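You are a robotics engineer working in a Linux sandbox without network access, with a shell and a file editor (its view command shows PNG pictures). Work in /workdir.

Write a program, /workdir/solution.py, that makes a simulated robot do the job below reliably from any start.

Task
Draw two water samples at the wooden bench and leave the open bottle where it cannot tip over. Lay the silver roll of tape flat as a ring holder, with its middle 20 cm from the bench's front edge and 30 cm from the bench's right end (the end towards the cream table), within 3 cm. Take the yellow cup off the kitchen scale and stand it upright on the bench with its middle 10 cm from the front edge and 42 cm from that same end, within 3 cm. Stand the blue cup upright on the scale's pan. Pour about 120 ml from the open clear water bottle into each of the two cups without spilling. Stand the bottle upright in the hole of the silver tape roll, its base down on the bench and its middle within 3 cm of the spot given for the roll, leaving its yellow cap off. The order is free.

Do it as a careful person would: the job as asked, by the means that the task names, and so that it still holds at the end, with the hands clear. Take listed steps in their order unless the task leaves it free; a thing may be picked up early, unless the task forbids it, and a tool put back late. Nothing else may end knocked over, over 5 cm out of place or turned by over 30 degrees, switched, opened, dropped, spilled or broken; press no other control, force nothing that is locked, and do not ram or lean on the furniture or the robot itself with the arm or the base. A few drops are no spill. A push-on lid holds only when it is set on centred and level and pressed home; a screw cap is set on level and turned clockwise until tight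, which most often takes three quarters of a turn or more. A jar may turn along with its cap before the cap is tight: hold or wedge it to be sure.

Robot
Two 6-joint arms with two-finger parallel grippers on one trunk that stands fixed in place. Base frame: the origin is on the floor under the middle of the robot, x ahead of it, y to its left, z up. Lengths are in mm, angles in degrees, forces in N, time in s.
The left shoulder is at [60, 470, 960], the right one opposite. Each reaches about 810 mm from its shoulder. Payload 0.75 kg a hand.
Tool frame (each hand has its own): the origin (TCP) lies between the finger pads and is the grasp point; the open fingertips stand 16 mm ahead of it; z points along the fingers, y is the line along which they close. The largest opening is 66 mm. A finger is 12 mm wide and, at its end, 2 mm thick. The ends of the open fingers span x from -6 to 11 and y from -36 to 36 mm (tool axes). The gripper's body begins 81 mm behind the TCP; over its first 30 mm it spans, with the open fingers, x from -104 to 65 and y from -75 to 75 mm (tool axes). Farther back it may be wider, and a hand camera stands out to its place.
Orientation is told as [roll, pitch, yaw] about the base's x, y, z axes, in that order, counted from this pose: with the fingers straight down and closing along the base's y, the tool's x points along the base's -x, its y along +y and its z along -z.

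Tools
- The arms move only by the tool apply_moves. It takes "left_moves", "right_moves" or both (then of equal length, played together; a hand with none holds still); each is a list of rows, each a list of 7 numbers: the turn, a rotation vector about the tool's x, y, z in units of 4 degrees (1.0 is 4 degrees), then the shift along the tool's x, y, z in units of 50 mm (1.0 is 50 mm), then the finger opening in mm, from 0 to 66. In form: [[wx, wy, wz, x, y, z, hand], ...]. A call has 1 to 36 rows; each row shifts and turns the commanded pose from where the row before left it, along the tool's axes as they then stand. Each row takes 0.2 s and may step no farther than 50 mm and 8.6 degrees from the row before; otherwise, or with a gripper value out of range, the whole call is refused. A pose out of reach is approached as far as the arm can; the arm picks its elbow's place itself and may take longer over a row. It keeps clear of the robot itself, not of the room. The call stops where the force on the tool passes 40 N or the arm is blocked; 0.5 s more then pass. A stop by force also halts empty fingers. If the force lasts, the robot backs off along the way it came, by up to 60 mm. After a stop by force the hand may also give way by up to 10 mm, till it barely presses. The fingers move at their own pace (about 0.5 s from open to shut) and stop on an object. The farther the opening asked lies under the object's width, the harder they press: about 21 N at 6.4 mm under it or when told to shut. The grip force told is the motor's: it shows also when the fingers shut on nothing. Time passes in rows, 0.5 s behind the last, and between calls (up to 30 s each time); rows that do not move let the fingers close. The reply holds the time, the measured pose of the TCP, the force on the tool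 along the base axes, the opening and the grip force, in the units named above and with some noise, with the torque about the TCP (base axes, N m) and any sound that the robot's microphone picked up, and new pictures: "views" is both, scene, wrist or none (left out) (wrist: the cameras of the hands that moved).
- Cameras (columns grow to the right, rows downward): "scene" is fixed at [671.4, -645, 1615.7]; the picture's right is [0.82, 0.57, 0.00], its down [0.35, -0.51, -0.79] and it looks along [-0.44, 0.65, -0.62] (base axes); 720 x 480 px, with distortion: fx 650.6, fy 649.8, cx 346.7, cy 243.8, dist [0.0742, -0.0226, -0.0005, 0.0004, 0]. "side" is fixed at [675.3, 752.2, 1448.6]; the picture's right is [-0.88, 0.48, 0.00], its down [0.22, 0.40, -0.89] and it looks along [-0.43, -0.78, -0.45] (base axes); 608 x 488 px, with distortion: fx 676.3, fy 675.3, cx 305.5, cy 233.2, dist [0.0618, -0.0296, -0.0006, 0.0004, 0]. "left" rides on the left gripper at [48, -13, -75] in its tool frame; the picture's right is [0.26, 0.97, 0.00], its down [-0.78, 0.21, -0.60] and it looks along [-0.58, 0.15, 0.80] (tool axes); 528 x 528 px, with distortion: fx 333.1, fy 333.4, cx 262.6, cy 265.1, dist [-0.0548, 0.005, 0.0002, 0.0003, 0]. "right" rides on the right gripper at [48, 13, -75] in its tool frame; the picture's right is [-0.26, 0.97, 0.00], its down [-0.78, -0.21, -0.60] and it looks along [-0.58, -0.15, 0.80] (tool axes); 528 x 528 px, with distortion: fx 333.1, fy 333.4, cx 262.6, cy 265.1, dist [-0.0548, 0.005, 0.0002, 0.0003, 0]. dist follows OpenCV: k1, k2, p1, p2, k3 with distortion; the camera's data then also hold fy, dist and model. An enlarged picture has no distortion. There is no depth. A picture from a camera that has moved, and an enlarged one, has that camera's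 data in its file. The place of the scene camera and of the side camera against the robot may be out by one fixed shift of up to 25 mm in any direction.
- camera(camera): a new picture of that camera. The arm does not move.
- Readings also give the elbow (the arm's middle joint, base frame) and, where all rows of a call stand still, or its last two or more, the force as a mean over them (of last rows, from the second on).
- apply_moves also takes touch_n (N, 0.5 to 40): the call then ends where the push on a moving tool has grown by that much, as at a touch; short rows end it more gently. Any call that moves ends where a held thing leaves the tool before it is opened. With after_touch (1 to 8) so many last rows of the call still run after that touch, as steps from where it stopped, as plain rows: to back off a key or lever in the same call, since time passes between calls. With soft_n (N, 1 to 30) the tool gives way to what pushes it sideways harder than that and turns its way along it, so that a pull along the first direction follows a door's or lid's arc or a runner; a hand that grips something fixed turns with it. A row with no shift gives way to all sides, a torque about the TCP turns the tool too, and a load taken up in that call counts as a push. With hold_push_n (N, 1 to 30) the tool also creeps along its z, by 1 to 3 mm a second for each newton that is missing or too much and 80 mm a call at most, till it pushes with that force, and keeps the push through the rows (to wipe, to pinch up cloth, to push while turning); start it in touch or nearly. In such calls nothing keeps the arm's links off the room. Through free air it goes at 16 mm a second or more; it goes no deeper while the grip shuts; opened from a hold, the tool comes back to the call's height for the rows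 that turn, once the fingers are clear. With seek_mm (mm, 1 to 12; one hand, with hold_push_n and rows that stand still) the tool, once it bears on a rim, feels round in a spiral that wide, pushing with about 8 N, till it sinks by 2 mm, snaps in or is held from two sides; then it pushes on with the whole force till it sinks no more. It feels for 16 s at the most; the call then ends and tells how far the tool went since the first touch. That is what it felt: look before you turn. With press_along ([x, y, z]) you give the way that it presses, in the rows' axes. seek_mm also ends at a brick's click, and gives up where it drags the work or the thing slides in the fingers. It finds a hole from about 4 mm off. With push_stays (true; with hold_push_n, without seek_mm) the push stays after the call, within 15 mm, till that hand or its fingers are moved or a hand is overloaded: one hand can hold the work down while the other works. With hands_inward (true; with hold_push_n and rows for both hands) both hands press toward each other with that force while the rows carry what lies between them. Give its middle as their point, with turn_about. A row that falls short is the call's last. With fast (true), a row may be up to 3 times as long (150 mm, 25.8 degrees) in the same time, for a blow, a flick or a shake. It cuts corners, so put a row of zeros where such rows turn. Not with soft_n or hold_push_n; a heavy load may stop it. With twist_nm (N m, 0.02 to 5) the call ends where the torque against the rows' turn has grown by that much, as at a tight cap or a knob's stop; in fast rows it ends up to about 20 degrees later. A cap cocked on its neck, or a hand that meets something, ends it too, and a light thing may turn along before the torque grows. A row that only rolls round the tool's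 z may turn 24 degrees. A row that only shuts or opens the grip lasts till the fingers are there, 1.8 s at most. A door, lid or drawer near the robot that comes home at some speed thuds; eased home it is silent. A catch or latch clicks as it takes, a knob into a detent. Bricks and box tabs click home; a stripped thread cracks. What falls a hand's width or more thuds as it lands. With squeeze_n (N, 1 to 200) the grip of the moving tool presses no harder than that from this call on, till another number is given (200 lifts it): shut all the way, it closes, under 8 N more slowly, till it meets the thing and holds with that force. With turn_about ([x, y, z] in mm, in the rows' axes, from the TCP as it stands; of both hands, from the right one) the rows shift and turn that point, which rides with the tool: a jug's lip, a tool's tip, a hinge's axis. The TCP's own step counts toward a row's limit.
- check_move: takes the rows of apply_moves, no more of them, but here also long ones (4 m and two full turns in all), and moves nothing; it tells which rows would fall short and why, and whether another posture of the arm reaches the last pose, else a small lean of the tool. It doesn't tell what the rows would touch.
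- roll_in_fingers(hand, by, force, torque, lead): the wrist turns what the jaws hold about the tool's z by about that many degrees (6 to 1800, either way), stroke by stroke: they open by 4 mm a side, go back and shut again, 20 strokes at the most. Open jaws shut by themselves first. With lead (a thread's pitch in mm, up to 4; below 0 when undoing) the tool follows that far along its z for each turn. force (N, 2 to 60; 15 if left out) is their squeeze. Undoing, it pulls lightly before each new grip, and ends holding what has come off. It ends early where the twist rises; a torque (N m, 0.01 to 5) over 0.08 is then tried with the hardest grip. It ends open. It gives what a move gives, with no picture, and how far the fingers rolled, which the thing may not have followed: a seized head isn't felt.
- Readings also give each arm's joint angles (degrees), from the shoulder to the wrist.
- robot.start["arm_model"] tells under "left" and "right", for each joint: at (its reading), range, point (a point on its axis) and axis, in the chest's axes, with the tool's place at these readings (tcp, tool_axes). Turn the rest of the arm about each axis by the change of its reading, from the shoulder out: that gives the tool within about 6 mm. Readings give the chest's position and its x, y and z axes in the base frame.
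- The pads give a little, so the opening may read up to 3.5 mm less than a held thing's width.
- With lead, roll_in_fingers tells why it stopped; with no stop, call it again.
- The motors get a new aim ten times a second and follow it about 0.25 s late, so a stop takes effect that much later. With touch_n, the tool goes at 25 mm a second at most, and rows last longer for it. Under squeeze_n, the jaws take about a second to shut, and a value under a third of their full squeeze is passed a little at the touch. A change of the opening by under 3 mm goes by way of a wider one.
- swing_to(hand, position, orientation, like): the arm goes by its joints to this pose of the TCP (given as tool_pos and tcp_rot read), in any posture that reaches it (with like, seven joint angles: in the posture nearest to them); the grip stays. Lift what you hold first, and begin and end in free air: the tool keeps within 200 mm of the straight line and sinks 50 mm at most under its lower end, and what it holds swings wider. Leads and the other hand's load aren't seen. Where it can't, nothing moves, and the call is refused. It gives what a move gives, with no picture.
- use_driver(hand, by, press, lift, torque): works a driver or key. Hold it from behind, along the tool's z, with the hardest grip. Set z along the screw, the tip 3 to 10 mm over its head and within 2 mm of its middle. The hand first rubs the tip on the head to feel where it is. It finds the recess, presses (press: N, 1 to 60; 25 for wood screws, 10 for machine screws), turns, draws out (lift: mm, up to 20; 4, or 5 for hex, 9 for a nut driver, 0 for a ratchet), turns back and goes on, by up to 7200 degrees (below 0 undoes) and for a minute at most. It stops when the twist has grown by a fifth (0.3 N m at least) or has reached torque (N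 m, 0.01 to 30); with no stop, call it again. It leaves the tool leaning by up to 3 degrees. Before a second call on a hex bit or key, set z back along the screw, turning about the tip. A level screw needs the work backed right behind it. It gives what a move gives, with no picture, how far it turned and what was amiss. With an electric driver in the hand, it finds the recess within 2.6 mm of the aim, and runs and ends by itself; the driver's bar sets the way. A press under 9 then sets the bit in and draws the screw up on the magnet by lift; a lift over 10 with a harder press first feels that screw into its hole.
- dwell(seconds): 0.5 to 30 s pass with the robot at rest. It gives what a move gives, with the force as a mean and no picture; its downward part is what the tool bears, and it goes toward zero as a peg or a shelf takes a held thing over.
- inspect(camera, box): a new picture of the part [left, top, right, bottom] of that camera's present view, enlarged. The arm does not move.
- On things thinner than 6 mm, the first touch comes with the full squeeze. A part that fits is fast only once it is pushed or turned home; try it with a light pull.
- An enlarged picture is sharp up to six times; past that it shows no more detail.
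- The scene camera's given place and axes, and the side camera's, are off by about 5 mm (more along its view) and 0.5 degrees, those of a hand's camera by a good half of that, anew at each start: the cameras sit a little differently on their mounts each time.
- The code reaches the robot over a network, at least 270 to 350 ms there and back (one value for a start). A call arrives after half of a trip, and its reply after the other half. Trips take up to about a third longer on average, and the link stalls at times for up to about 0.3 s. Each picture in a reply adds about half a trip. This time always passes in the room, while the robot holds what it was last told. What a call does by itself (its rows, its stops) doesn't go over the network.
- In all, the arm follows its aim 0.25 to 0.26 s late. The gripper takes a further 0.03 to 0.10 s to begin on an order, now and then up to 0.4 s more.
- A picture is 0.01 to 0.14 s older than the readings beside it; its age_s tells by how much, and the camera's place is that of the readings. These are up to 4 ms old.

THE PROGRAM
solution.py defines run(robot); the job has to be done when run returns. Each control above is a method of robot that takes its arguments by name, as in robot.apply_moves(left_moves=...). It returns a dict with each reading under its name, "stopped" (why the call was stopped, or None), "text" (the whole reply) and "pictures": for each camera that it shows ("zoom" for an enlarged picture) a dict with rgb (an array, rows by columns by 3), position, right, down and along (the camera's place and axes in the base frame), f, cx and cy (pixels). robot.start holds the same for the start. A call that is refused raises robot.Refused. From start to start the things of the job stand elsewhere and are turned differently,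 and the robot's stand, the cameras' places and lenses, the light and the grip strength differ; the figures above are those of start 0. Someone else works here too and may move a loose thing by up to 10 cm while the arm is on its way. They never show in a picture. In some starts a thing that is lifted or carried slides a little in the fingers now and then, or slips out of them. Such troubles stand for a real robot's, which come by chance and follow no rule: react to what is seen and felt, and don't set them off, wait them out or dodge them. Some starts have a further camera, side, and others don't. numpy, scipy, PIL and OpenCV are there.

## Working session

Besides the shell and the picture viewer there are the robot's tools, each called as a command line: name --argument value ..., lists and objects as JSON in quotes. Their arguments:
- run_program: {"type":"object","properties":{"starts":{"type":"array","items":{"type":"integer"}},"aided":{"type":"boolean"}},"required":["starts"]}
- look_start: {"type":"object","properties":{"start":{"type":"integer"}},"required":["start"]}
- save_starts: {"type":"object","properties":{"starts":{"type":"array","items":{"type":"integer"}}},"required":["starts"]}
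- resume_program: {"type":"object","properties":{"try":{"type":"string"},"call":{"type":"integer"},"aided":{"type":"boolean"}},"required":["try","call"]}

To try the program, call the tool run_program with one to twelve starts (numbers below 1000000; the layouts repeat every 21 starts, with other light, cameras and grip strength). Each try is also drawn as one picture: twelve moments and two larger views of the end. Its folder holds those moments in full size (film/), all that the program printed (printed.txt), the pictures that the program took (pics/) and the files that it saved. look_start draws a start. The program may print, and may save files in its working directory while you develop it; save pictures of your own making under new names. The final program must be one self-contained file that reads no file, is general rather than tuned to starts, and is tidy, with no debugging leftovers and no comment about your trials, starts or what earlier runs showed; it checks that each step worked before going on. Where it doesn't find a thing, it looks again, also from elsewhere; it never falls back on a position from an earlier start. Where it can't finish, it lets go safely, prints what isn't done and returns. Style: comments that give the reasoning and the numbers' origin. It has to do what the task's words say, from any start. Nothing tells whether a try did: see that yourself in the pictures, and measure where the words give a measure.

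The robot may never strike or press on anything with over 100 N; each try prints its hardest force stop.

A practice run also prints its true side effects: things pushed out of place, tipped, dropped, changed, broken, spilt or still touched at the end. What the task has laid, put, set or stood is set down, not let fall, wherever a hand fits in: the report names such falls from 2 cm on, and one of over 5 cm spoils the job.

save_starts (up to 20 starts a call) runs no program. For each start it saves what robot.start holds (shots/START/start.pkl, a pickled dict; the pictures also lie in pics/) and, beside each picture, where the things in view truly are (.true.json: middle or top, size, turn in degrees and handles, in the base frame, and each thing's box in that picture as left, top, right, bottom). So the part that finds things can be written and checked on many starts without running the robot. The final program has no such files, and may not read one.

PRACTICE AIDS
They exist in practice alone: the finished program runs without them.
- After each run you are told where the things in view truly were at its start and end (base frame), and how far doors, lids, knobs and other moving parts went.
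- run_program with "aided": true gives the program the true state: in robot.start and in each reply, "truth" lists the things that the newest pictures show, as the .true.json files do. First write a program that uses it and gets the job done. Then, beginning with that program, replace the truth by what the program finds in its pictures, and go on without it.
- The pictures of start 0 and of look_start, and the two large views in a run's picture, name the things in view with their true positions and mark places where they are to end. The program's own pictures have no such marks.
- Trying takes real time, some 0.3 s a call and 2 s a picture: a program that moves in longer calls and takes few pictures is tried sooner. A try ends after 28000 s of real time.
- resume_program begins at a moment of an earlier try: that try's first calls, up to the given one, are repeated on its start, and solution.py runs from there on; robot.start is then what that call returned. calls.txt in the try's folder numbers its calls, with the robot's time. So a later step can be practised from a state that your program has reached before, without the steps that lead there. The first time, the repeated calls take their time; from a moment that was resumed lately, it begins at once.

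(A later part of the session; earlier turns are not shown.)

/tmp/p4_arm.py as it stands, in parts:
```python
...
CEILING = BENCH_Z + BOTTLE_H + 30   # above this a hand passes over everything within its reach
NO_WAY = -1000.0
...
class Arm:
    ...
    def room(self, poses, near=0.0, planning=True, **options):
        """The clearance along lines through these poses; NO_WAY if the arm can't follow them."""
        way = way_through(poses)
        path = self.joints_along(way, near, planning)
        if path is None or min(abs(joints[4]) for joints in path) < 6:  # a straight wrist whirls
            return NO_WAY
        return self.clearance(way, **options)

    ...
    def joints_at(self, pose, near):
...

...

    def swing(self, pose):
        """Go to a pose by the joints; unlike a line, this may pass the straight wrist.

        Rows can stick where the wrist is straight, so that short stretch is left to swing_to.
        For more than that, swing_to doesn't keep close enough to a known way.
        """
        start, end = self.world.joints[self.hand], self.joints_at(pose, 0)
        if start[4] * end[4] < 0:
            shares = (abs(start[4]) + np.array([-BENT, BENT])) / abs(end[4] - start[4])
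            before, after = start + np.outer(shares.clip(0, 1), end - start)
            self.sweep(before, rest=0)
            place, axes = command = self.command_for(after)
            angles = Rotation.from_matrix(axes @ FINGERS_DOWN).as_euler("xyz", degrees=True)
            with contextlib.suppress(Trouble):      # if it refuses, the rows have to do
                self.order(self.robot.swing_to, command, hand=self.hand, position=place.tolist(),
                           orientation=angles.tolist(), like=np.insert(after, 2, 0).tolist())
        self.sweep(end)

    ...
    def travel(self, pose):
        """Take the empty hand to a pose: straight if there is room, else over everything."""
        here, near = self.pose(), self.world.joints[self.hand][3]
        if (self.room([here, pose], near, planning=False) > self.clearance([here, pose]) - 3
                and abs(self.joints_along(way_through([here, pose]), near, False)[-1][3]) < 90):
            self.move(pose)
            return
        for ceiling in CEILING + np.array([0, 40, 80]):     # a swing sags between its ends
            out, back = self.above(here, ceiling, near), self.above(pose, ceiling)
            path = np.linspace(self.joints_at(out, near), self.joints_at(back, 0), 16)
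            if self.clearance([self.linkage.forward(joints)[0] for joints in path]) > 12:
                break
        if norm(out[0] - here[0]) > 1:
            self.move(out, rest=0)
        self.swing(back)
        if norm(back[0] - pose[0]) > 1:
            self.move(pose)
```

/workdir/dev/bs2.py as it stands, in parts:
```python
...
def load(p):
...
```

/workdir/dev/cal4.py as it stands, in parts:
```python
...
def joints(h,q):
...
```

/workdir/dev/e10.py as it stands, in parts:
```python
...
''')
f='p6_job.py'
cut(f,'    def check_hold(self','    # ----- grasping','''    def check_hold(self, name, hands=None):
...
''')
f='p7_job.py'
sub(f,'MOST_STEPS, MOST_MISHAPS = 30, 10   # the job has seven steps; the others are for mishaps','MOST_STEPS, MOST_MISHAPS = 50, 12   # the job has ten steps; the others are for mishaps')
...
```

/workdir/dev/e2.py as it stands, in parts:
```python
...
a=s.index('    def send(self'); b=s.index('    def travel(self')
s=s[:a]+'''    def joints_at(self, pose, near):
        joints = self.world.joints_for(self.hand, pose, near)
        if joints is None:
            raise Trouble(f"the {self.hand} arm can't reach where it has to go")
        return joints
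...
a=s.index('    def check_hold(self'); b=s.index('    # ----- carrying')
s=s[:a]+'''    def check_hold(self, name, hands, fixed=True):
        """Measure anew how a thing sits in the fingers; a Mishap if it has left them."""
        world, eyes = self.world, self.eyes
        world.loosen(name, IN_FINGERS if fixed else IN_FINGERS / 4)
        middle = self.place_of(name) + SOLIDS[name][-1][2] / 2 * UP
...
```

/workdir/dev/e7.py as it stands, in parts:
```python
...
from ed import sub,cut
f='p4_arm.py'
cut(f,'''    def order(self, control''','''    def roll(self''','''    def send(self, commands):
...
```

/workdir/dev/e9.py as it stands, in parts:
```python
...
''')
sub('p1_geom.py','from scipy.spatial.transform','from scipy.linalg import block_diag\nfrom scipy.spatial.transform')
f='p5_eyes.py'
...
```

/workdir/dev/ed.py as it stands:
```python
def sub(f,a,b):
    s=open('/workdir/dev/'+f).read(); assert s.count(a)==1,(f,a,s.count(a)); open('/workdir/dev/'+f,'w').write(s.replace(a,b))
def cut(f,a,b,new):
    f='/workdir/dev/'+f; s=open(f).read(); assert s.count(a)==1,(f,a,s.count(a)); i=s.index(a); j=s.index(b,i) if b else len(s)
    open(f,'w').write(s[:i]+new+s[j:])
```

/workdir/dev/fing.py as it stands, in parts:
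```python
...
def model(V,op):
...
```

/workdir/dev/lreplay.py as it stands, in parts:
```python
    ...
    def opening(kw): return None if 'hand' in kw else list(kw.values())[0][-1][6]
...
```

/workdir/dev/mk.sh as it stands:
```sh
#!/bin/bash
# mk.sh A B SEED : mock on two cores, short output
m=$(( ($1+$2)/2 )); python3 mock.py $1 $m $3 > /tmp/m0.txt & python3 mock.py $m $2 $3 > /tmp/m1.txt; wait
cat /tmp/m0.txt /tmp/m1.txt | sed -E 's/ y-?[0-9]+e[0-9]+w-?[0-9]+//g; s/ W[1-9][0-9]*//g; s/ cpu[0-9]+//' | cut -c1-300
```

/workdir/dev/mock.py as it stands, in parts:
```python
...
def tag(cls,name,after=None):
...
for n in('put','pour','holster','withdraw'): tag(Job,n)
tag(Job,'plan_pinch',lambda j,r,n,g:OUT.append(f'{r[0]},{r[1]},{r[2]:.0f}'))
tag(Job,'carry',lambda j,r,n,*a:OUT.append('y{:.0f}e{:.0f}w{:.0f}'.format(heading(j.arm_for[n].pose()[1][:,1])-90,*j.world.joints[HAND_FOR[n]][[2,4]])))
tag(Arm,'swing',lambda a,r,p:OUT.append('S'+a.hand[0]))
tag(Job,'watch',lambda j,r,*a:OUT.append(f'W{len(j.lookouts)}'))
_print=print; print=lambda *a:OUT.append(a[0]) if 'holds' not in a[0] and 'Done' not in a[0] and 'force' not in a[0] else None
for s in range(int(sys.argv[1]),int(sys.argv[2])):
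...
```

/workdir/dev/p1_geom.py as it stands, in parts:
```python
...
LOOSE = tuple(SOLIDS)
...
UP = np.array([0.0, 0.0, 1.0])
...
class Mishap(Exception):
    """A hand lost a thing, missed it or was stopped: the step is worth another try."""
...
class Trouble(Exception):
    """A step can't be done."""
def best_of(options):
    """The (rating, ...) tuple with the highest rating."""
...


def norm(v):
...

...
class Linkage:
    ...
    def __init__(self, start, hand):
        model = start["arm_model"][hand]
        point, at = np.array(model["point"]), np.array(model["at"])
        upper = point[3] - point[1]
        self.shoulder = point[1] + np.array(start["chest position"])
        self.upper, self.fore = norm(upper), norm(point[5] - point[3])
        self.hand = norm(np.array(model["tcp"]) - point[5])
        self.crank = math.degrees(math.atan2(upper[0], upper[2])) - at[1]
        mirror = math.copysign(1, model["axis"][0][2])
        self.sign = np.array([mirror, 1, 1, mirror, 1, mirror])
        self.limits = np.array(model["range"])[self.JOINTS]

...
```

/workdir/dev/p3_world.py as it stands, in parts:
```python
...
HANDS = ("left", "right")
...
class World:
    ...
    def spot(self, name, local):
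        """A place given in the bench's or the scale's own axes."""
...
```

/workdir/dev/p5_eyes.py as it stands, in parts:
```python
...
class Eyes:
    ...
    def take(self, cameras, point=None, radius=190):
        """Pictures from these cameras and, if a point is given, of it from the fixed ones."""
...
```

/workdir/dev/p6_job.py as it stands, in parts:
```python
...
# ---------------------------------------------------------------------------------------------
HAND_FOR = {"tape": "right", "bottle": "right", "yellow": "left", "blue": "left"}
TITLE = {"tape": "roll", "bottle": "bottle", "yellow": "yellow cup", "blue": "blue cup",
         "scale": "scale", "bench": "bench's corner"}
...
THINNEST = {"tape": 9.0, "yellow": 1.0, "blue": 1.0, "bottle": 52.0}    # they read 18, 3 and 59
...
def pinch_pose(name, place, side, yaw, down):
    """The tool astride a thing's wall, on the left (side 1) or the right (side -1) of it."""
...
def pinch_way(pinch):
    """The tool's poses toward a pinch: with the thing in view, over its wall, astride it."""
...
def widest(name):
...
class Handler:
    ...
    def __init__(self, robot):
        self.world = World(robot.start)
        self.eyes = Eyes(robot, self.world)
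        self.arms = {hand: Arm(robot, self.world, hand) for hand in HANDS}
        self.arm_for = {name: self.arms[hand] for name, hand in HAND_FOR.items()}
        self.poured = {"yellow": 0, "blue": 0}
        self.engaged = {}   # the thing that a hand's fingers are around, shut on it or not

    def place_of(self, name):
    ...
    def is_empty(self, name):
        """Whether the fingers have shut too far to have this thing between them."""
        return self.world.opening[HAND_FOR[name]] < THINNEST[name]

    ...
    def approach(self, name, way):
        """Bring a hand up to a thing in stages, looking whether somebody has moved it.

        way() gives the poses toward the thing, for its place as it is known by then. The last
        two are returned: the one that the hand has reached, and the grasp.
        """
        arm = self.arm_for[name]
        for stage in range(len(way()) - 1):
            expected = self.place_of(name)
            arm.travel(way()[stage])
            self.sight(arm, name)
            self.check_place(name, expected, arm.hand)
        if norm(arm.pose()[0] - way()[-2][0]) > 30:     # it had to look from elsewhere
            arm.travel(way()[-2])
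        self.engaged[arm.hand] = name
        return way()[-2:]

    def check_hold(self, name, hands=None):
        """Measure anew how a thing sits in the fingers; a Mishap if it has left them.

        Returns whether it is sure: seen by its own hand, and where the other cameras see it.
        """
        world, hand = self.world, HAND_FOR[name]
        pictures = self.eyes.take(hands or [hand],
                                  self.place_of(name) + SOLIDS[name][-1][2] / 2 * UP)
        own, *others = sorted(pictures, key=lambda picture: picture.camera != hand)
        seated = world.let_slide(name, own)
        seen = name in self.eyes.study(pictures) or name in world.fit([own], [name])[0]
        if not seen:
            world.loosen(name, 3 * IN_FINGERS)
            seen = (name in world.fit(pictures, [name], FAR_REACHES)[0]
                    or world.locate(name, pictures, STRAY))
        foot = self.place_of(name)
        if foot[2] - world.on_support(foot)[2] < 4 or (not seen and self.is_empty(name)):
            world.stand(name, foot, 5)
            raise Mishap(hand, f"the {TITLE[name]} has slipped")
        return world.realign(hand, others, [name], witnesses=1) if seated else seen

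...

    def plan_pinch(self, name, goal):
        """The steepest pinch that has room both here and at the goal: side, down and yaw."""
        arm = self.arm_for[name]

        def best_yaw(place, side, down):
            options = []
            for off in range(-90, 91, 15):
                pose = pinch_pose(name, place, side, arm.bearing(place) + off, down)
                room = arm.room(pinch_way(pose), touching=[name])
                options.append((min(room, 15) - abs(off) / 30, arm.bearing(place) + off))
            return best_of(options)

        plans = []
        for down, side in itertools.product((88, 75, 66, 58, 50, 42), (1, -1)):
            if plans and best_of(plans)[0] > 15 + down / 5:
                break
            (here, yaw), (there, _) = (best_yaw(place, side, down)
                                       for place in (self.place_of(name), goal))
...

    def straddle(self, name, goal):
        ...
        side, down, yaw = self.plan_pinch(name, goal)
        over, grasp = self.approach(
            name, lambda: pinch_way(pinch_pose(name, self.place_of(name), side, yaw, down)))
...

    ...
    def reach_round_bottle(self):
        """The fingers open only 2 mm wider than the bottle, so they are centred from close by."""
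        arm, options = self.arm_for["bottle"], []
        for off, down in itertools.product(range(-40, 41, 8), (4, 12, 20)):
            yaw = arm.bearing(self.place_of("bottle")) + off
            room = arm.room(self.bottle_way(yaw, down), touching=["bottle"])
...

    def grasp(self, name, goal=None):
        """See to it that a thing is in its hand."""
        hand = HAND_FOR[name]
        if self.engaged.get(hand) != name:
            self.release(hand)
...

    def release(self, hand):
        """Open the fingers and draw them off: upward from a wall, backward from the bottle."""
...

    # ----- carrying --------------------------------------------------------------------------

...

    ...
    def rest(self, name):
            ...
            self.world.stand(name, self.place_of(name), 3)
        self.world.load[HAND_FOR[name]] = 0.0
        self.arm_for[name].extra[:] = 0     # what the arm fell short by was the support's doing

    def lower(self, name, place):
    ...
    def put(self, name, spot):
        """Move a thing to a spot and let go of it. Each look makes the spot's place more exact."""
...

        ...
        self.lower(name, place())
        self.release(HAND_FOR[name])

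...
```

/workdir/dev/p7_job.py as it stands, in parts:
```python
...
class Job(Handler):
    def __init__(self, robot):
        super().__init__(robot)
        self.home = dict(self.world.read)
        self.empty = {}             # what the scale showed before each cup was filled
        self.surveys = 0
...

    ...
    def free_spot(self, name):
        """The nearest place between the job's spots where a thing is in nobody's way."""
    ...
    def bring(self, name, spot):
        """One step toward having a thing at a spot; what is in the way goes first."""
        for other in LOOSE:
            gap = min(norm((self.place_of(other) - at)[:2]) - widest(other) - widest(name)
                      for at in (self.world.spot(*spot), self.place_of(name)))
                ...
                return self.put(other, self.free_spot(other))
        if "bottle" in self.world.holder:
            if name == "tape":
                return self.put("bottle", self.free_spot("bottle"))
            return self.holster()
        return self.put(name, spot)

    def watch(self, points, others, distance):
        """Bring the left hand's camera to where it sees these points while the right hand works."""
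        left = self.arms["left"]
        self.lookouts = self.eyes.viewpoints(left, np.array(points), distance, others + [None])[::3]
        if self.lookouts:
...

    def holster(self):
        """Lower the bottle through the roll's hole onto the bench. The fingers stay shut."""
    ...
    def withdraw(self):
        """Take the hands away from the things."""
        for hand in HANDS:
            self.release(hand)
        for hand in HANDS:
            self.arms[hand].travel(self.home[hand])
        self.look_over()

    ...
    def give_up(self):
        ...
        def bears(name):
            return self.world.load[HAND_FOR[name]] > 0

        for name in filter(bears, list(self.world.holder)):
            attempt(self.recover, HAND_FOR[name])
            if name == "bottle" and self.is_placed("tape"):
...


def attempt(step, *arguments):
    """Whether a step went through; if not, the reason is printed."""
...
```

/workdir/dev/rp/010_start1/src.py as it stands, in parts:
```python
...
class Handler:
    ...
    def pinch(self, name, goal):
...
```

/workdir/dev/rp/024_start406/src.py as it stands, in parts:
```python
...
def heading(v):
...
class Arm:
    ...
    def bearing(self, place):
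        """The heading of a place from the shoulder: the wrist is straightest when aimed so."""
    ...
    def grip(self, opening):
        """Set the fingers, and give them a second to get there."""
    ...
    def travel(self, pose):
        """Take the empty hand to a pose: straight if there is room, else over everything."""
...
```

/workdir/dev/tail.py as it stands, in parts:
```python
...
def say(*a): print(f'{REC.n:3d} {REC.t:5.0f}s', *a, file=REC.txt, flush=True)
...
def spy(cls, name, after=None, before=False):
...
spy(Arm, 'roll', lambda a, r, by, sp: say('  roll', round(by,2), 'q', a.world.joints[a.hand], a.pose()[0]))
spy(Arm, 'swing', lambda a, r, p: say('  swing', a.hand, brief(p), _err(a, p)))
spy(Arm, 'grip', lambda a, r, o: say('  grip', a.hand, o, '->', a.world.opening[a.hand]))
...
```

```bash
cd /workdir/dev; export OMP_NUM_THREADS=1 OPENBLAS_NUM_THREADS=1
python3 - <<'E'
from ed import sub, cut
sub('p1_geom.py','''        self.crank = math.degrees(math.atan2(upper[0], upper[2])) - at[1]
''','''        outward = np.cross(model["axis"][1], UP)
        self.crank = math.degrees(math.atan2(upper @ outward, upper[2])) - at[1]
''')
f='p6_job.py'
sub(f,'''HAND_FOR = {"tape"''','''USUAL_HAND = {"tape"''')
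sub(f,'''        self.arm_for = {name: self.arms[hand] for name, hand in HAND_FOR.items()}
''','''        self.arm_for = {name: self.arms[hand] for name, hand in USUAL_HAND.items()}
        self.home = dict(self.world.read)
''')
sub(f,'''        return self.world.opening[HAND_FOR[name]] < THINNEST[name]''','''        return self.world.opening[self.arm_for[name].hand] < THINNEST[name]''')
sub(f,'''        world, hand = self.world, HAND_FOR[name]
''','''        world, hand = self.world, self.arm_for[name].hand
''')
cut(f,'''    def plan_pinch(self, name, goal):''','''        over, grasp = self.approach(''','''    def plan_pinch(self, arm, name, goal, others):
        """The steepest pinch with room both here and at the goal: room, side, down and yaw."""
        def best_yaw(place, side, down):
            options = []
            for off in range(-90, 91, 15):
                pose = pinch_pose(name, place, side, arm.bearing(place) + off, down)
                room = arm.room(pinch_way(pose), touching=[name], others=others)
                options.append((min(room, 15) - abs(off) / 30, arm.bearing(place) + off))
            return best_of(options)

        plans = []
        for down, side in itertools.product((88, 75, 66, 58, 50), (1, -1)):
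            if plans and best_of(plans)[0] > 15 + down / 5:
                break
            (here, yaw), (there, _) = (best_yaw(place, side, down)
                                       for place in (self.place_of(name), goal))
            plans.append((min(here, there) + down / 5, min(here, there), side, down, yaw))
        return best_of(plans)[1:]

    def choose_pinch(self, name, goal):
        """Free a hand for a pinch. If the usual one lacks room, the other makes way or does it."""
        usual = self.arms[USUAL_HAND[name]]
        for arm, alone in itertools.product((usual, self.arms[usual.other]), (False, True)):
            room, *plan = self.plan_pinch(arm, name, goal, [self.home[arm.other] if alone else None])
            if room > 0:
                if alone:
                    self.park(arm.other)
                self.release(arm.hand)
                self.arm_for[name] = arm
                return plan
        raise Trouble(f"there is no room to move the {TITLE[name]}")

    def straddle(self, name, goal):
        """Bring the open fingers down on either side of a thing's wall."""
        side, down, yaw = self.choose_pinch(name, goal)
        arm = self.arm_for[name]
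''')
sub(f,'''        arm, options = self.arm_for["bottle"], []
        for off, down in''','''        arm, options = self.arm_for["bottle"], []
        self.release(arm.hand)
        for off, down in''')
cut(f,'''        hand = HAND_FOR[name]
        if self.engaged''','''    def release(self, hand):''','''        if name not in self.engaged.values():
            if name == "bottle":
                self.reach_round_bottle()
            else:
                self.straddle(name, goal)
            self.arm_for[name].grip(0)
        hand = self.arm_for[name].hand
        if name not in self.world.holder:
            if self.is_empty(name):
                raise Mishap(hand, f"the fingers have missed the {TITLE[name]}")
            self.world.take(name, hand)

''')
sub(f,'''    # ----- carrying --''','''    def park(self, hand):
        self.release(hand)
        self.arms[hand].travel(self.home[hand])

    # ----- carrying --''')
sub(f,'''        self.world.load[HAND_FOR[name]] = 0.0
        self.arm_for[name].extra[:] = 0     # what the arm fell short by was the support's doing
''','''        arm = self.arm_for[name]
        self.world.load[arm.hand] = 0.0
        arm.extra[:] = 0    # what the arm fell short by was the support's doing
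''')
sub(f,'''        self.release(HAND_FOR[name])''','''        self.release(self.arm_for[name].hand)''')
f='p7_job.py'
sub(f,'''        self.home = dict(self.world.read)
''','')
cut(f,'''        for other in LOOSE:
            gap = min(norm((self.place_of(other) - at)''','''    def watch(''','''        if "bottle" in self.world.holder:
            return self.put("bottle", self.free_spot("bottle")) if name == "tape" else self.holster()
        for other in LOOSE:
            gap = min(norm((self.place_of(other) - at)[:2]) - widest(other) - widest(name)
                      for at in (self.world.spot(*spot), self.place_of(name)))
            if other != name and gap < 4:
                return self.put(other, self.free_spot(other))
        return self.put(name, spot)

''')
sub(f,'''        for hand in HANDS:
            self.release(hand)
        for hand in HANDS:
            self.arms[hand].travel(self.home[hand])
''','''        for hand in HANDS:
            self.park(hand)
''')
sub(f,'''self.world.load[HAND_FOR[name]] > 0''','''self.world.load[self.arm_for[name].hand] > 0''')
sub(f,'''attempt(self.recover, HAND_FOR[name])''','''attempt(self.recover, self.arm_for[name].hand)''')
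E
grep -n HAND_FOR *.py | cut -c1-140; sed -i 's/HAND_FOR\[n\]/j.arm_for[n].hand/' mock.py; sed -i "s/tag(Job,'plan_pinch',lambda j,r,n,g:OUT.append(f'{r\[0\]}/tag(Job,'choose_pinch',lambda j,r,n,g:OUT.append(f'{j.arm_for[n].hand[0]}{r[0]}/" mock.py; grep -n "choose_pinch" mock.py; awk 'length>100{print FILENAME": "FNR": "length}' p[1-7]_*.py
./mk.sh 0 21 >/dev/null;  cat /tmp/m0.txt /tmp/m1.txt | sed -E 's/ S[rl]//g; s/ W[1-9][0-9]*//g; s/ cpu[0-9]+//; s/\|holster y[0-9]+e[0-9]+//g' | cut -c1-230
```

```text
e10.py:31:        world, hand = self.world, HAND_FOR[name]
e6.py:87:            if self.world.load[HAND_FOR[name]]:
e6.py:91:            if self.world.load[HAND_FOR[name]]:
e6.py:92:                attempt(self.recover, HAND_FOR[name])
e6.py:95:            if self.world.load[HAND_FOR[name]] and not attempt(self.put, name, self.free_spot(name)):
e8.py:13:        self.release(HAND_FOR[name])
mock.py:58:tag(Job,'carry',lambda j,r,n,*a:OUT.append('y{:.0f}e{:.0f}w{:.0f}'.format(heading(j.arm_for[n].pose()[1][:,1])-90,*j.world.joints
solution_016.py:1221:HAND_FOR = {"tape": "right", "bottle": "right", "yellow": "left", "blue": "left"}
solution_016.py:1266:        self.arm_for = {name: self.arms[hand] for name, hand in HAND_FOR.items()}
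solution_016.py:1313:        world, hand = self.world, HAND_FOR[name]
solution_016.py:1390:        hand = HAND_FOR[name]
solution_016.py:1484:        self.world.load[HAND_FOR[name]] = 0.0
solution_016.py:1507:        self.release(HAND_FOR[name])
solution_016.py:1784:            if self.world.load[HAND_FOR[name]]:
solution_016.py:1788:            if self.world.load[HAND_FOR[name]]:
solution_016.py:1789:                attempt(self.recover, HAND_FOR[name])
solution_016.py:1792:            if self.world.load[HAND_FOR[name]] and not attempt(self.put, name, self.free_spot(name)):
57:tag(Job,'choose_pinch',lambda j,r,n,g:OUT.append(f'{j.arm_for[n].hand[0]}{r[0]},{r[1]},{r[2]:.0f}'))
p6_job.py: 156: 101
p7_job.py: 83: 101
0 [ 298. -450.]  |tape r-1,88,43 y28e54w86 |pour y21e75w-36 w-31 |yellow l1,66,-39 y-40e53w68 |blue l1,66,-54 y-37e56w70 |pour y20e70w-34 w-32 |withdraw {} 232s 96c
1 [ 298. -450.]  |tape r-1,88,44 y28e54w86 |pour y29e74w-26 w-31 |yellow l1,66,-39 y-40e53w68 |blue l1,66,-54 y-37e56w70 |pour y20e70w-34 w-32 |withdraw {} 230s 96c
2 [ 248. -550.]  |tape r-1,88,32 y30e86w73 |pour y56e89w-32 w-35 |yellow l1,50,-49 y-64e44w54 |blue l1,58,-64 y-48e56w61 |pour y42e94w-26 w-36 |withdraw {} 231s 96c
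3 [ 248. -500.]  |tape r-1,88,47 y35e78w76 |pour y34e94w-29 w-35 |yellow l1,58,-46 y-62e53w60 |blue l1,66,-62 y-44e59w69 |pour y37e88w-24 w-35 |withdraw {} 221s 92c
4 [ 248. -500.]  |tape r-1,88,48 y35e78w76 |pour y42e90w-25 w-35 |yellow l1,58,-46 y-62e53w60 |blue l1,66,-62 y-44e59w69 |pour y37e88w-24 w-35 |withdraw {} 222s 92c
5 [ 298. -450.]  |tape r-1,88,43 y28e54w86 |pour y33e72w-22 w-31 |yellow l1,66,-39 y-40e53w68 |blue l1,66,-54 y-37e56w70 |pour y20e70w-34 w-32 |withdraw {} 230s 96c
6 [ 298. -500.]  |tape r-1,88,38 y32e63w82 |pour y11e87w-48 w-33 |yellow l-1,50,-42 y-58e55w49 |blue l1,58,-58 y-41e56w61 |pour y18e83w-37 w-33 |withdraw {} 226s 96c
7 [ 298. -500.]  |tape r-1,88,36 y32e63w82 |pour y23e87w-34 w-33 |yellow l-1,50,-42 y-58e55w49 |blue l1,58,-58 y-41e56w61 |pour y34e78w-20 w-33 |withdraw {} 226s 96c
8 [ 248. -450.]  |tape r-1,88,53 y40e68w80 |pour y33e83w-29 w-34 |yellow l1,66,-42 y-60e60w67 |blue l1,75,-58 y-41e59w79 |pour y27e80w-31 w-34 |withdraw {} 233s 97c
9 [ 248. -500.]  |tape r-1,88,44 y35e78w76 |pour y38e92w-27 w-35 |yellow l1,58,-46 y-62e53w60 |blue l1,66,-62 y-44e59w69 |pour y45e83w-21 w-35 |withdraw {} 223s 92c
10 [ 298. -450.]  |tape r-1,88,45 y28e54w86 |pour y29e74w-26 w-31 |yellow l1,66,-39 y-40e53w68 |blue l1,66,-54 y-37e56w70 |pour y20e70w-34 w-32 |withdraw {} 231s 96c
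11 [ 298. -500.]  |tape r-1,88,39 y32e63w82 |pour y11e87w-48 w-33 |yellow l1,50,-42 y-58e55w49 |blue l1,58,-58 y-41e55w61 |pour y18e83w-37 w-33 |withdraw {} 227s 96c
12 [ 248. -450.]  |tape r-1,88,43 y40e68w80 |pour y29e84w-33 w-33 |yellow l1,66,-42 y-60e60w67 |blue l1,75,-59 y-41e59w79 |pour y19e80w-41 w-34 |withdraw {} 230s 97c
13 [ 248. -500.]  |tape r-1,88,46 y35e78w76 |pour y38e92w-27 w-35 |yellow l1,58,-46 y-62e53w60 |blue l1,66,-63 y-44e59w69 |pour y21e92w-39 w-35 |withdraw {} 220s 92c
14 [ 248. -500.]  |tape r-1,88,42 y35e78w76 |pour y42e90w-25 w-35 |yellow l1,58,-46 y-62e53w60 |blue l1,66,-63 y-44e59w69 |pour y45e83w-21 w-35 |withdraw {} 225s 92c
15 [ 298. -450.]  |tape r-1,88,44 y28e54w86 |pour y13e74w-46 w-31 |yellow l1,66,-39 y-40e53w68 |blue l1,66,-52 y-37e56w70 |pour y20e70w-34 w-32 |withdraw {} 229s 96c
16 [ 298. -450.]  |tape r-1,88,48 y28e54w86 |pour y33e72w-22 w-31 |yellow l1,66,-39 y-40e53w68 |blue l1,66,-52 y-37e56w70 |pour y20e70w-34 w-32 |withdraw {} 232s 96c
17 [ 298. -500.]  |tape r-1,88,39 y32e63w82 |pour y23e87w-34 w-33 |yellow l-1,50,-42 y-58e55w49 |blue l1,58,-58 y-41e56w61 |pour y30e80w-23 w-33 |withdraw {} 228s 96c
18 [ 248. -450.]  |tape r-1,88,49 y40e68w80 |pour y41e80w-22 w-33 |yellow l1,66,-42 y-60e60w67 |blue l1,75,-58 y-41e59w79 |pour y35e77w-22 w-34 |withdraw {} 232s 96c
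19 [ 248. -450.]  |tape r-1,88,48 y40e68w80 |pour y29e84w-33 w-33 |yellow l1,66,-42 y-60e60w67 |blue l1,75,-59 y-41e59w79 |pour y27e80w-31 w-34 |withdraw {} 232s 97c
20 [ 298. -450.]  |tape r-1,88,43 y28e54w86 |pour y17e75w-41 w-31 |yellow l1,66,-39 y-40e53w68 |blue l1,66,-53 y-37e56w70 |pour y20e70w-34 w-32 |withdraw {} 230s 96c
```

```bash
cd /workdir/dev; export OMP_NUM_THREADS=1 OPENBLAS_NUM_THREADS=1; python3 - <<'E'
from ed import sub, cut
sub('p6_job.py','''            room, *plan = self.plan_pinch(arm, name, goal, [self.home[arm.other] if alone else None])
''','''            others = [self.home[arm.other]] if alone else None
            room, *plan = self.plan_pinch(arm, name, goal, others)
''')
sub('p7_job.py','''        if "bottle" in self.world.holder:
            return self.put("bottle", self.free_spot("bottle")) if name == "tape" else self.holster()
''','''        if "bottle" in self.world.holder:
            if name == "tape":
                return self.put("bottle", self.free_spot("bottle"))
            return self.holster()
''')
E
cat > short.sh <<'E'
cat /tmp/m0.txt /tmp/m1.txt | sed -E 's/ S[rl]//g; s/ W[1-9][0-9]*//g; s/ cpu[0-9]+//; s/\|holster y[0-9]+e[0-9]+//g; s/ y-?[0-9]+e[0-9]+w-?[0-9]+//g; s/\[ *[0-9]+\. -[0-9]+\.\]//; s/<module>>work><lambda>>//' | cut -c1-${1:-230}
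E
for c in 298,-550 298,-400 348,-450 348,-500 248,-600 248,-400 198,-550 248,-350; do echo "== $c"; CORNER=$c ./mk.sh 2 6 > /dev/null; sh short.sh; done
```

```text
== 298,-550
2   |tape r-1,88,28 |pour w-34 |yellow r1,50,63 |blue l1,50,-60 |pour w-20 |withdraw {} 279s 115c
3   |tape r-1,88,36 |pour w-34 |yellow r1,50,63 |blue l1,50,-60 |pour w-20 |withdraw {} 271s 112c
4   |tape r-1,88,36 |pour w-34 |yellow r1,50,63 |blue l1,50,-60 |pour w-20 |withdraw {} 273s 112c
5   |tape r-1,88,32 |pour w-34 |yellow r1,50,63 |blue l1,50,-60 |pour w-20 |withdraw {} 272s 112c
== 298,-400
2   |tape r1,75,44 |pour w-29 |yellow l1,75,-34 |blue l1,75,-50 |pour w-29 |withdraw {} 225s 95c
3   |tape r-1,75,51 |pour w-29 |yellow l1,75,-34 |blue l1,75,-50 |pour w-29 |withdraw {} 229s 96c
4   |tape r1,75,51 |pour w-29 |yellow l1,75,-34 |blue l1,75,-50 |pour w-29 |withdraw {} 230s 96c
5   |tape r-1,75,47 |pour w-29 |yellow l1,75,-34 |blue l1,75,-51 |pour w-29 |withdraw {} 228s 96c
== 348,-450
2   |tape r-1,75,36 |pour |holster TROUBLE there is no free way for what the hand holds bring>holster>carry>route{'left': array([50.,  1., 98.,  3., 31., -4.]), 'right': array([  50.,   44.,   63., -108.,   34.,  114.])} {} 111s 4
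3   |tape r-1,75,42 |pour w-28 |yellow l1,58,-36 |blue l1,58,-49 |pour w-29 |withdraw {} 228s 96c
4   |tape r-1,75,42 |pour w-28 |yellow l1,58,-36 |blue l1,58,-49 |pour w-29 |withdraw {} 229s 96c
5   |tape r-1,75,39 |pour w-28 |yellow l1,58,-36 |blue l1,58,-50 |pour w-29 |withdraw {} 227s 96c
== 348,-500
2   |tape r1,88,31 |pour w-30 |yellow TROUBLE there is no room to move the yellow cup bring>put>grasp>straddle>choose_pinch{'left': array([ 72.,  17.,  76., -38.,  50.,  53.]), 'right': array([ 29.,  18., 118.,   0., -41.,  -0.])}
3   |tape r1,88,38 |pour |holster W0 |yellow TROUBLE there is no room to move the yellow cup bring>put>grasp>straddle>choose_pinch{'left': array([52.,  8., 88.,  2., 34., -3.]), 'right': array([ 29.,  18., 118.,   0., -41.,  -0.])
4   |tape r1,88,37 |pour |holster W0 |yellow TROUBLE there is no room to move the yellow cup bring>put>grasp>straddle>choose_pinch{'left': array([52.,  8., 88.,  2., 34., -3.]), 'right': array([ 29.,  18., 118.,   0., -41.,  -0.])
5   |tape r1,88,34 |pour |holster W0 |yellow TROUBLE there is no room to move the yellow cup bring>put>grasp>straddle>choose_pinch{'left': array([52.,  8., 88.,  3., 34., -3.]), 'right': array([ 29.,  18., 118.,   0., -41.,  -0.])
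== 248,-600
2   |tape r-1,88,25 |pour w-35 |yellow r-1,66,34 |blue l1,50,-67 |pour w-20 |withdraw {} 266s 113c
3   |tape r-1,88,34 |pour w-35 |yellow r-1,66,34 |blue l1,50,-67 |pour w-20 |withdraw {} 270s 113c
4   |tape r-1,88,33 |pour |holster W0 |yellow r-1,50,79 |blue l1,50,-67 |pour w-20 |withdraw {} 269s 114c
5   |tape r-1,88,29 |pour w-35 |yellow r-1,66,34 |blue l1,50,-67 |pour TROUBLE the right arm can't reach where it has to go pour>grasp>reach_round_bottle>approach>travel>move{'left': array([48., 24., 62.,  0., 54.,  7.]), 'right':
== 248,-400
2   |tape r-1,88,48 |pour |holster TROUBLE there is no free way for what the hand holds bring>holster>carry>route{'left': array([ 81.,  -8., 108., -45.,  50.,  66.]), 'right': array([  59.,   40.,   70., -113.,   35.,  119.])} {} 
3   |tape r-1,88,55 |pour w-32 |yellow l1,88,-23 |blue l1,88,-55 |pour w-32 |withdraw {} 236s 98c
4   |tape r-1,88,57 |pour w-32 |yellow l1,88,-23 |blue l1,88,-55 |pour w-32 |withdraw {} 236s 98c
5   |tape r-1,88,52 |pour w-32 |yellow l-1,88,-53 |blue l1,88,-56 |pour w-32 |withdraw {} 237s 98c
== 198,-550
2   |tape r-1,88,37 |pour w-35 |yellow l-1,50,-53 |blue l1,66,-69 |pour w-35 |withdraw {} 234s 95c
3   |tape r-1,88,47 |pour w-35 |yellow l-1,50,-53 |blue l1,66,-69 |pour w-35 |withdraw {} 231s 96c
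4   |tape r-1,88,48 |pour w-35 |yellow l-1,50,-53 |blue l1,66,-69 |pour w-35 |withdraw {} 236s 96c
5   |tape r-1,88,42 |pour w-35 |yellow l1,50,-53 |blue l1,66,-70 |pour w-35 |withdraw {} 239s 96c
== 248,-350
2   |tape r1,75,52 |pour |holster TROUBLE there is no free way for what the hand holds bring>holster>carry>route{'left': array([ 75.,  -7., 110., -46.,  45.,  66.]), 'right': array([  60.,   50.,   50., -100.,   32.,  103.])} {} 1
3   |tape r1,75,59 |pour w-29 |yellow l1,88,-33 |blue l1,88,-51 |pour TROUBLE there is no room to pour into the blue cup pour>plan_pour{'left': array([ 25.,  22.,  52.,   5., 105.,  -5.]), 'right': array([ 47.,  20., 114.,  -0., -
4   |tape r1,75,60 |pour |holster TROUBLE there is no free way for what the hand holds bring>holster>carry>route{'left': array([ 75.,  -7., 110., -46.,  45.,  66.]), 'right': array([ 61.,  50.,  50., -99.,  32., 103.])} {} 115s 45
5   |tape r-1,75,56 |pour |holster TROUBLE there is no free way for what the hand holds bring>holster>carry>route{'left': array([ 75.,  -7., 110., -46.,  45.,  66.]), 'right': array([  60.,   50.,   50., -100.,   32.,  103.])} {} 
```

```bash
cd /workdir/dev; export OMP_NUM_THREADS=1 OPENBLAS_NUM_THREADS=1; python3 - <<'E'
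s=open('mock.py').read()
if 'VERB' not in s:
    s=s.replace("_print=print;","""if os.environ.get('VERB'):
    for n in('move','sweep'): tag(Arm,n,lambda a,r,*p:a.hand[0] in os.environ['VERB'] and OUT.append(f"\\n{a.hand[0]} {a.pose()[0]} y{heading(a.pose()[1][:,1])-90:.0f} d{-math.degrees(math.asin(a.pose()[1][2,2])):.0f} {a.world.joints[a.hand]} {traceback.extract_stack()[-3].name} {a.robot.worst}"))
_print=print;""",1)
    open('mock.py','w').write(s)
E
sed -i 's/itertools.product((88, 75, 66, 58, 50), (1, -1))/itertools.product((88, 75, 66, 58, 50, 42), (1, -1))/' p6_job.py
VERB=r CORNER=248,-400 python3 mock.py 2 3 | sed -n '14,40p' | cut -c1-150;  VERB=l CORNER=298,-550 python3 mock.py 3 4 | sed -n '8,24p' | cut -c1-150; VERB=r CORNER=248,-600 python3 mock.py 5 6 | tail -8 | cut -c1-350
```

```text
r [ 331. -255. 1161.] y44 d88 [ 38.  -1.  71.   0. 107.  -5.] travel {} 
r [ 414.  -24. 1205.] y23 d4 [ 65.   9.  86. -90.  42.  93.] swing {} Sr 
r [ 414.  -24. 1027.] y23 d4 [  65.   21.  105. -120.   50.  135.] travel {} 
r [ 414.  -24. 1205.] y23 d4 [ 65.   9.  86. -90.  42.  93.] travel {} 
r [ 449.   -9. 1205.] y23 d4 [ 62.  15.  78. -87.  39.  90.] swing {} Sr 
r [ 449.   -9. 1014.] y23 d4 [  62.   27.   98. -122.   47.  136.] travel {} 
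r [ 449.   -9. 1205.] y23 d4 [ 62.  15.  78. -87.  39.  90.] travel {} 
r [ 463.  -15. 1205.] y23 d4 [ 60.  15.  77. -87.  37.  89.] swing {} Sr 
r [ 480.    4. 1002.] y23 d4 [  59.   32.   91. -123.   45.  136.] travel {} 
r [ 492.    9. 1002.] y23 d4 [  58.   34.   88. -123.   43.  135.] reach_round_bottle {} 
r [ 515.   19. 1002.] y23 d4 [  57.   38.   81. -122.   40.  132.] reach_round_bottle {} W19 
r [ 515.   19. 1018.] y23 d4 [  57.   36.   81. -120.   39.  129.] lift {} 
r [ 509.   64. 1036.] y27 d4 [  59.   40.   70. -113.   35.  120.] carry {} y27e70w35 
r [ 509.   64. 1036.] y34 d4 [  59.   40.   70. -113.   35.   58.] pour {} |holster W3 TROUBLE there is no free way for what the hand holds <module>>w
l [ 528.   39. 1011.] y-46 d42 [ 40.  28.  72.  13.  33. -11.] straddle {} 
l [ 528.   39. 1027.] y-46 d42 [ 40.  27.  70.  12.  35. -10.] lift {} 
l [ 427. -110. 1009.] y-45 d42 [ 60.  40.  51. -13.  42.  23.] carry {} y-45e51w42 
l [ 427. -110.  996.] y-45 d42 [ 60.  41.  53. -14.  39.  24.] lower {} 
l [ 427. -110.  990.] y-45 d42 [ 60.  41.  54. -14.  39.  25.] lower {} 
l [ 427. -110. 1034.] y-45 d42 [ 60.  41.  46. -12.  47.  22.] release {'put:yellow': -7} 
l [ 395.  -77. 1054.] y-45 d42 [ 61.  28.  63. -14.  42.  25.] release {'put:yellow': -7} |blue l1,50,-60 
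l [ 359.   32. 1073.] y-60 d50 [ 53.   9.  85.  11.  47. -10.] travel {'put:yellow': -7} 
l [ 373.    2. 1034.] y-60 d50 [ 54.  16.  83.  11.  42. -10.] travel {'put:yellow': -7} 
l [373.   2. 993.] y-60 d50 [ 54.  18.  88.  13.  35. -13.] straddle {'put:yellow': -7} 
l [ 373.    2. 1008.] y-60 d50 [ 54.  17.  87.  12.  38. -12.] lift {'put:yellow': -7} 
l [ 546.   41. 1027.] y-45 d50 [39. 35. 53.  9. 52. -6.] carry {'put:yellow': -7} y-45e53w52 
l [ 546.   41. 1014.] y-45 d50 [39. 35. 56.  9. 50. -7.] lower {'put:yellow': -7} 
l [ 546.   41. 1008.] y-45 d50 [39. 35. 57.  9. 49. -7.] lower {'put:yellow': -7} 
l [ 546.   41. 1052.] y-45 d50 [39. 36. 47.  8. 58. -5.] release {'put:yellow': -7} 
l [ 517.   72. 1078.] y-45 d50 [39. 25. 61.  9. 55. -7.] release {'put:yellow': -7} |pour 
l [ 410.   84. 1085.] y-49 d70 [48. 20. 61.  1. 80. -2.] travel {'put:yellow': -7} W13 y43e82w-22 |holster 
r [ 470.  -57. 1053.] y34 d66 [45. 30. 51. -1. 74. 13.] travel {} 
r [ 470.  -57. 1010.] y34 d66 [45. 30. 60. -1. 66. 13.] straddle {} 
r [ 470.  -57. 1026.] y34 d66 [45. 30. 57. -1. 69. 13.] lift {} 
r [ 372. -205. 1008.] y37 d66 [ 39.  -4. 109.   4.  52.   0.] carry {} y37e109w52 
r [ 372. -205.  996.] y37 d66 [ 39.  -4. 110.   5.  49.   0.] lower {} 
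r [ 372. -205.  990.] y37 d66 [ 39.  -3. 111.   5.  48.  -0.] lower {} 
r [ 372. -205. 1035.] y37 d66 [ 39.  -5. 105.   4.  57.   1.] release {} 
r [ 346. -228. 1071.] y37 d66 [ 38. -12. 105.   4.  63.   1.] release {} |blue l1,50,-67 y-43e55w51 |pour TROUBLE the right arm can't reach where it has to go <module>>work><lambda>>pour>grasp>reach_round_bottle>approach>travel>move{'left': array([48., 24., 62.,  0., 54.,  7.]), 'right': array([ 38., -12., 105.,   4.,  63.,   1.])} {} 173s 77c cpu1
```

```bash
cd /workdir/dev; export OMP_NUM_THREADS=1 OPENBLAS_NUM_THREADS=1; python3 - <<'E'
from ed import sub, cut
f='p4_arm.py'
sub(f,'''        if path is None or min(abs(joints[4]) for joints in path) < 6:  # a straight wrist whirls
            return NO_WAY
''','''        if path is None or min(joints[4] * np.sign(path[0][4]) for joints in path) < 6:
            return NO_WAY   # a wrist that passes straight, or nearly, whirls round
''')
sub(f,'''    def swing(self, pose):
        """Go to a pose by the joints;''','''    def swing(self, pose, near=0.0):
        """Go to a pose by the joints;''')
sub(f,'''        start, end = self.world.joints[self.hand], self.joints_at(pose, 0)
''','''        start, end = self.world.joints[self.hand], self.joints_at(pose, near)
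''')
sub(f,'''        for ceiling in CEILING + np.array([0, 40, 80]):     # a swing sags between its ends
''','''        last = self.joints_at(pose, 0)[3]
        for ceiling in CEILING + np.array([0, 40, 80]):     # a swing sags between its ends
''')
sub(f,'''self.joints_at(back, 0), 16)''','''self.joints_at(back, last), 16)''')
sub(f,'''        self.swing(back)
''','''        self.swing(back, last)
''')
s=open('mock.py').read()
s=s.replace("tag(Arm,'swing',lambda a,r,p:","tag(Job,'plan_pinch',lambda j,r,*a:OUT.append(f'({r[0]:.0f})'))\ntag(Arm,'swing',lambda a,r,*p:")
open('mock.py','w').write(s)
sub('tail.py',"spy(Arm, 'swing', lambda a, r, p: say(","spy(Arm, 'swing', lambda a, r, p, *n: say(")
E
./mk.sh 0 21 >/dev/null; sh short.sh 150
for c in 298,-550 348,-450 348,-500 248,-600 248,-400 248,-350; do echo "== $c"; CORNER=$c ./mk.sh 2 6 > /dev/null; sh short.sh; done
```

```text
0   |tape (14) r-1,88,43 |pour w-31 |yellow (14) l1,66,-39 |blue (15) l1,66,-54 |pour w-32 |withdraw {} 232s 96c
1   |tape (14) r-1,88,44 |pour w-31 |yellow (14) l1,66,-39 |blue (15) l1,66,-54 |pour w-32 |withdraw {} 230s 96c
2   |tape (15) r-1,88,32 |pour w-35 |yellow (14) l1,42,-49 |blue (15) l1,58,-64 |pour w-36 |withdraw {} 232s 95c
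3   |tape (15) r-1,88,47 |pour w-35 |yellow (15) l1,58,-46 |blue (15) l1,66,-62 |pour w-35 |withdraw {} 231s 96c
4   |tape (15) r-1,88,48 |pour w-35 |yellow (15) l1,58,-46 |blue (15) l1,66,-62 |pour w-35 |withdraw {} 232s 96c
5   |tape (14) r-1,88,43 |pour w-31 |yellow (14) l1,66,-39 |blue (15) l1,66,-54 |pour w-32 |withdraw {} 230s 96c
6   |tape (15) r-1,88,38 |pour w-33 |yellow (15) l-1,50,-42 |blue (15) l1,58,-58 |pour w-33 |withdraw {} 226s 96c
7   |tape (15) r-1,88,36 |pour w-33 |yellow (15) l-1,50,-42 |blue (15) l1,58,-58 |pour w-33 |withdraw {} 226s 96c
8   |tape (15) r-1,88,53 |pour w-34 |yellow (15) l1,66,-42 |blue (15) l1,75,-58 |pour w-34 |withdraw {} 233s 97c
9   |tape (15) r-1,88,44 |pour w-35 |yellow (15) l1,58,-46 |blue (15) l1,66,-62 |pour w-35 |withdraw {} 233s 96c
10   |tape (14) r-1,88,45 |pour w-31 |yellow (14) l1,66,-39 |blue (15) l1,66,-54 |pour w-32 |withdraw {} 231s 96c
11   |tape (15) r-1,88,39 |pour w-33 |yellow (15) l1,50,-42 |blue (15) l1,58,-58 |pour w-33 |withdraw {} 227s 96c
12   |tape (15) r-1,88,43 |pour w-33 |yellow (15) l1,66,-42 |blue (15) l1,75,-59 |pour w-34 |withdraw {} 230s 97c
13   |tape (15) r-1,88,46 |pour w-35 |yellow (15) l1,58,-46 |blue (15) l1,66,-63 |pour w-35 |withdraw {} 230s 96c
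14   |tape (15) r-1,88,42 |pour w-35 |yellow (15) l1,58,-46 |blue (15) l1,66,-63 |pour w-35 |withdraw {} 234s 96c
15   |tape (14) r-1,88,44 |pour w-31 |yellow (14) l1,66,-39 |blue (15) l1,66,-52 |pour w-32 |withdraw {} 229s 96c
16   |tape (14) r-1,88,48 |pour w-31 |yellow (14) l1,66,-39 |blue (15) l1,66,-52 |pour w-32 |withdraw {} 232s 96c
17   |tape (15) r-1,88,39 |pour w-33 |yellow (15) l-1,50,-42 |blue (15) l1,58,-58 |pour w-33 |withdraw {} 228s 96c
18   |tape (15) r-1,88,49 |pour w-33 |yellow (15) l1,66,-42 |blue (15) l1,75,-58 |pour w-34 |withdraw {} 232s 96c
19   |tape (15) r-1,88,48 |pour w-33 |yellow (15) l1,66,-42 |blue (15) l1,75,-59 |pour w-34 |withdraw {} 232s 97c
20   |tape (14) r-1,88,43 |pour w-31 |yellow (14) l1,66,-39 |blue (15) l1,66,-53 |pour w-32 |withdraw {} 230s 96c
== 298,-550
2   |tape (15) r-1,88,28 |pour w-34 |yellow (2) l1,42,-46 |blue (15) l1,50,-60 |pour w-34 |withdraw {'put:yellow': -7} 231s 96c
3   |tape (15) r-1,88,36 |pour w-34 |yellow (2) l1,42,-46 |blue (15) l1,50,-60 |pour w-34 |withdraw {'put:yellow': -7} 234s 97c
4   |tape (15) r-1,88,36 |pour w-34 |yellow (2) l1,42,-46 |blue (15) l1,50,-60 |pour w-34 |withdraw {'put:yellow': -7} 234s 97c
5   |tape (15) r-1,88,32 |pour w-34 |yellow (-7) (-7) (-17) (14) r1,50,63 |blue (15) l1,50,-60 |pour w-20 |withdraw {} 282s 116c
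== 348,-450
2   |tape (15) r-1,75,36 |pour w-28 |yellow (14) l1,58,-36 |blue (15) l1,58,-49 |pour w-29 |withdraw {} 224s 95c
3   |tape (15) r-1,75,42 |pour w-28 |yellow (14) l1,58,-36 |blue (15) l1,58,-49 |pour w-29 |withdraw {} 228s 96c
4   |tape (15) r-1,75,42 |pour w-28 |yellow (14) l1,58,-36 |blue (15) l1,58,-49 |pour w-29 |withdraw {} 229s 96c
5   |tape (15) r-1,75,39 |pour w-28 |yellow (14) l1,58,-36 |blue (15) l1,58,-50 |pour w-29 |withdraw {} 227s 96c
== 348,-500
2   |tape (14) r1,88,31 |pour w-30 |yellow (15) l-1,42,-39 |blue (15) l1,50,-52 |pour w-31 |withdraw {} 228s 95c
3   |tape (14) r1,88,38 |pour |holster W0 |yellow (15) l-1,42,-39 |blue (15) l1,50,-53 |pour w-31 |withdraw {} 229s 96c
4   |tape (14) r1,88,37 |pour |holster W0 |yellow (15) l-1,42,-39 |blue (15) l1,50,-53 |pour w-31 |withdraw {} 229s 96c
5   |tape (14) r1,88,34 |pour |holster W0 |yellow (15) l-1,42,-39 |blue (15) l1,50,-53 |pour w-31 |withdraw {} 230s 96c
== 248,-600
2   |tape (15) r-1,88,25 |pour w-35 |yellow (-1000) (-1000) (14) r-1,66,34 |blue (15) l1,50,-67 |pour w-20 |withdraw {} 266s 113c
3   |tape (15) r-1,88,34 |pour w-35 |yellow (-1000) (-1000) (14) r-1,66,34 |blue (15) l1,50,-67 |pour w-20 |withdraw {} 270s 113c
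4   |tape (15) r-1,88,33 |pour |holster W0 |yellow (-1000) (-1000) (14) r-1,50,79 |blue (15) l1,50,-67 |pour w-20 |withdraw {} 269s 114c
5   |tape (15) r-1,88,29 |pour w-35 |yellow (-1000) (-1000) (14) r-1,66,34 |blue (15) l1,50,-67 |pour w-21 |withdraw {} 271s 114c
== 248,-400
2   |tape (14) r-1,88,48 |pour w-32 |yellow (13) l1,88,-23 |blue (14) l1,88,-55 |pour w-32 |withdraw {} 232s 97c
3   |tape (14) r-1,88,55 |pour w-32 |yellow (13) l1,88,-23 |blue (14) l1,88,-55 |pour w-32 |withdraw {} 236s 98c
4   |tape (14) r-1,88,57 |pour w-32 |yellow (13) l1,88,-23 |blue (14) l1,88,-55 |pour w-32 |withdraw {} 236s 98c
5   |tape (14) r-1,88,52 |pour w-32 |yellow (13) l-1,88,-53 |blue (14) l1,88,-56 |pour w-32 |withdraw {} 237s 98c
== 248,-350
2   |tape (15) r1,75,52 |pour w-29 |yellow (14) l1,88,-33 |blue (15) l1,88,-51 |pour TROUBLE there is no room to pour into the blue cup pour>plan_pour{'left': array([ 25.,  22.,  52.,   5., 105.,  -5.]), 'right': array([ 47.,  20.
3   |tape (15) r1,75,59 |pour w-29 |yellow (14) l1,88,-33 |blue (15) l1,88,-51 |pour TROUBLE there is no room to pour into the blue cup pour>plan_pour{'left': array([ 25.,  22.,  52.,   5., 105.,  -5.]), 'right': array([ 47.,  20.
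4   |tape (15) r1,75,60 |pour w-29 |yellow (14) l1,88,-33 |blue (15) l1,88,-51 |pour TROUBLE there is no room to pour into the blue cup pour>plan_pour{'left': array([ 25.,  22.,  52.,   5., 105.,  -5.]), 'right': array([ 47.,  20.
5   |tape (15) r-1,75,56 |pour w-29 |yellow (14) l1,88,-33 |blue (15) l1,88,-52 |pour TROUBLE there is no room to pour into the blue cup pour>plan_pour{'left': array([ 25.,  22.,  52.,   5., 105.,  -5.]), 'right': array([ 47.,  20
```

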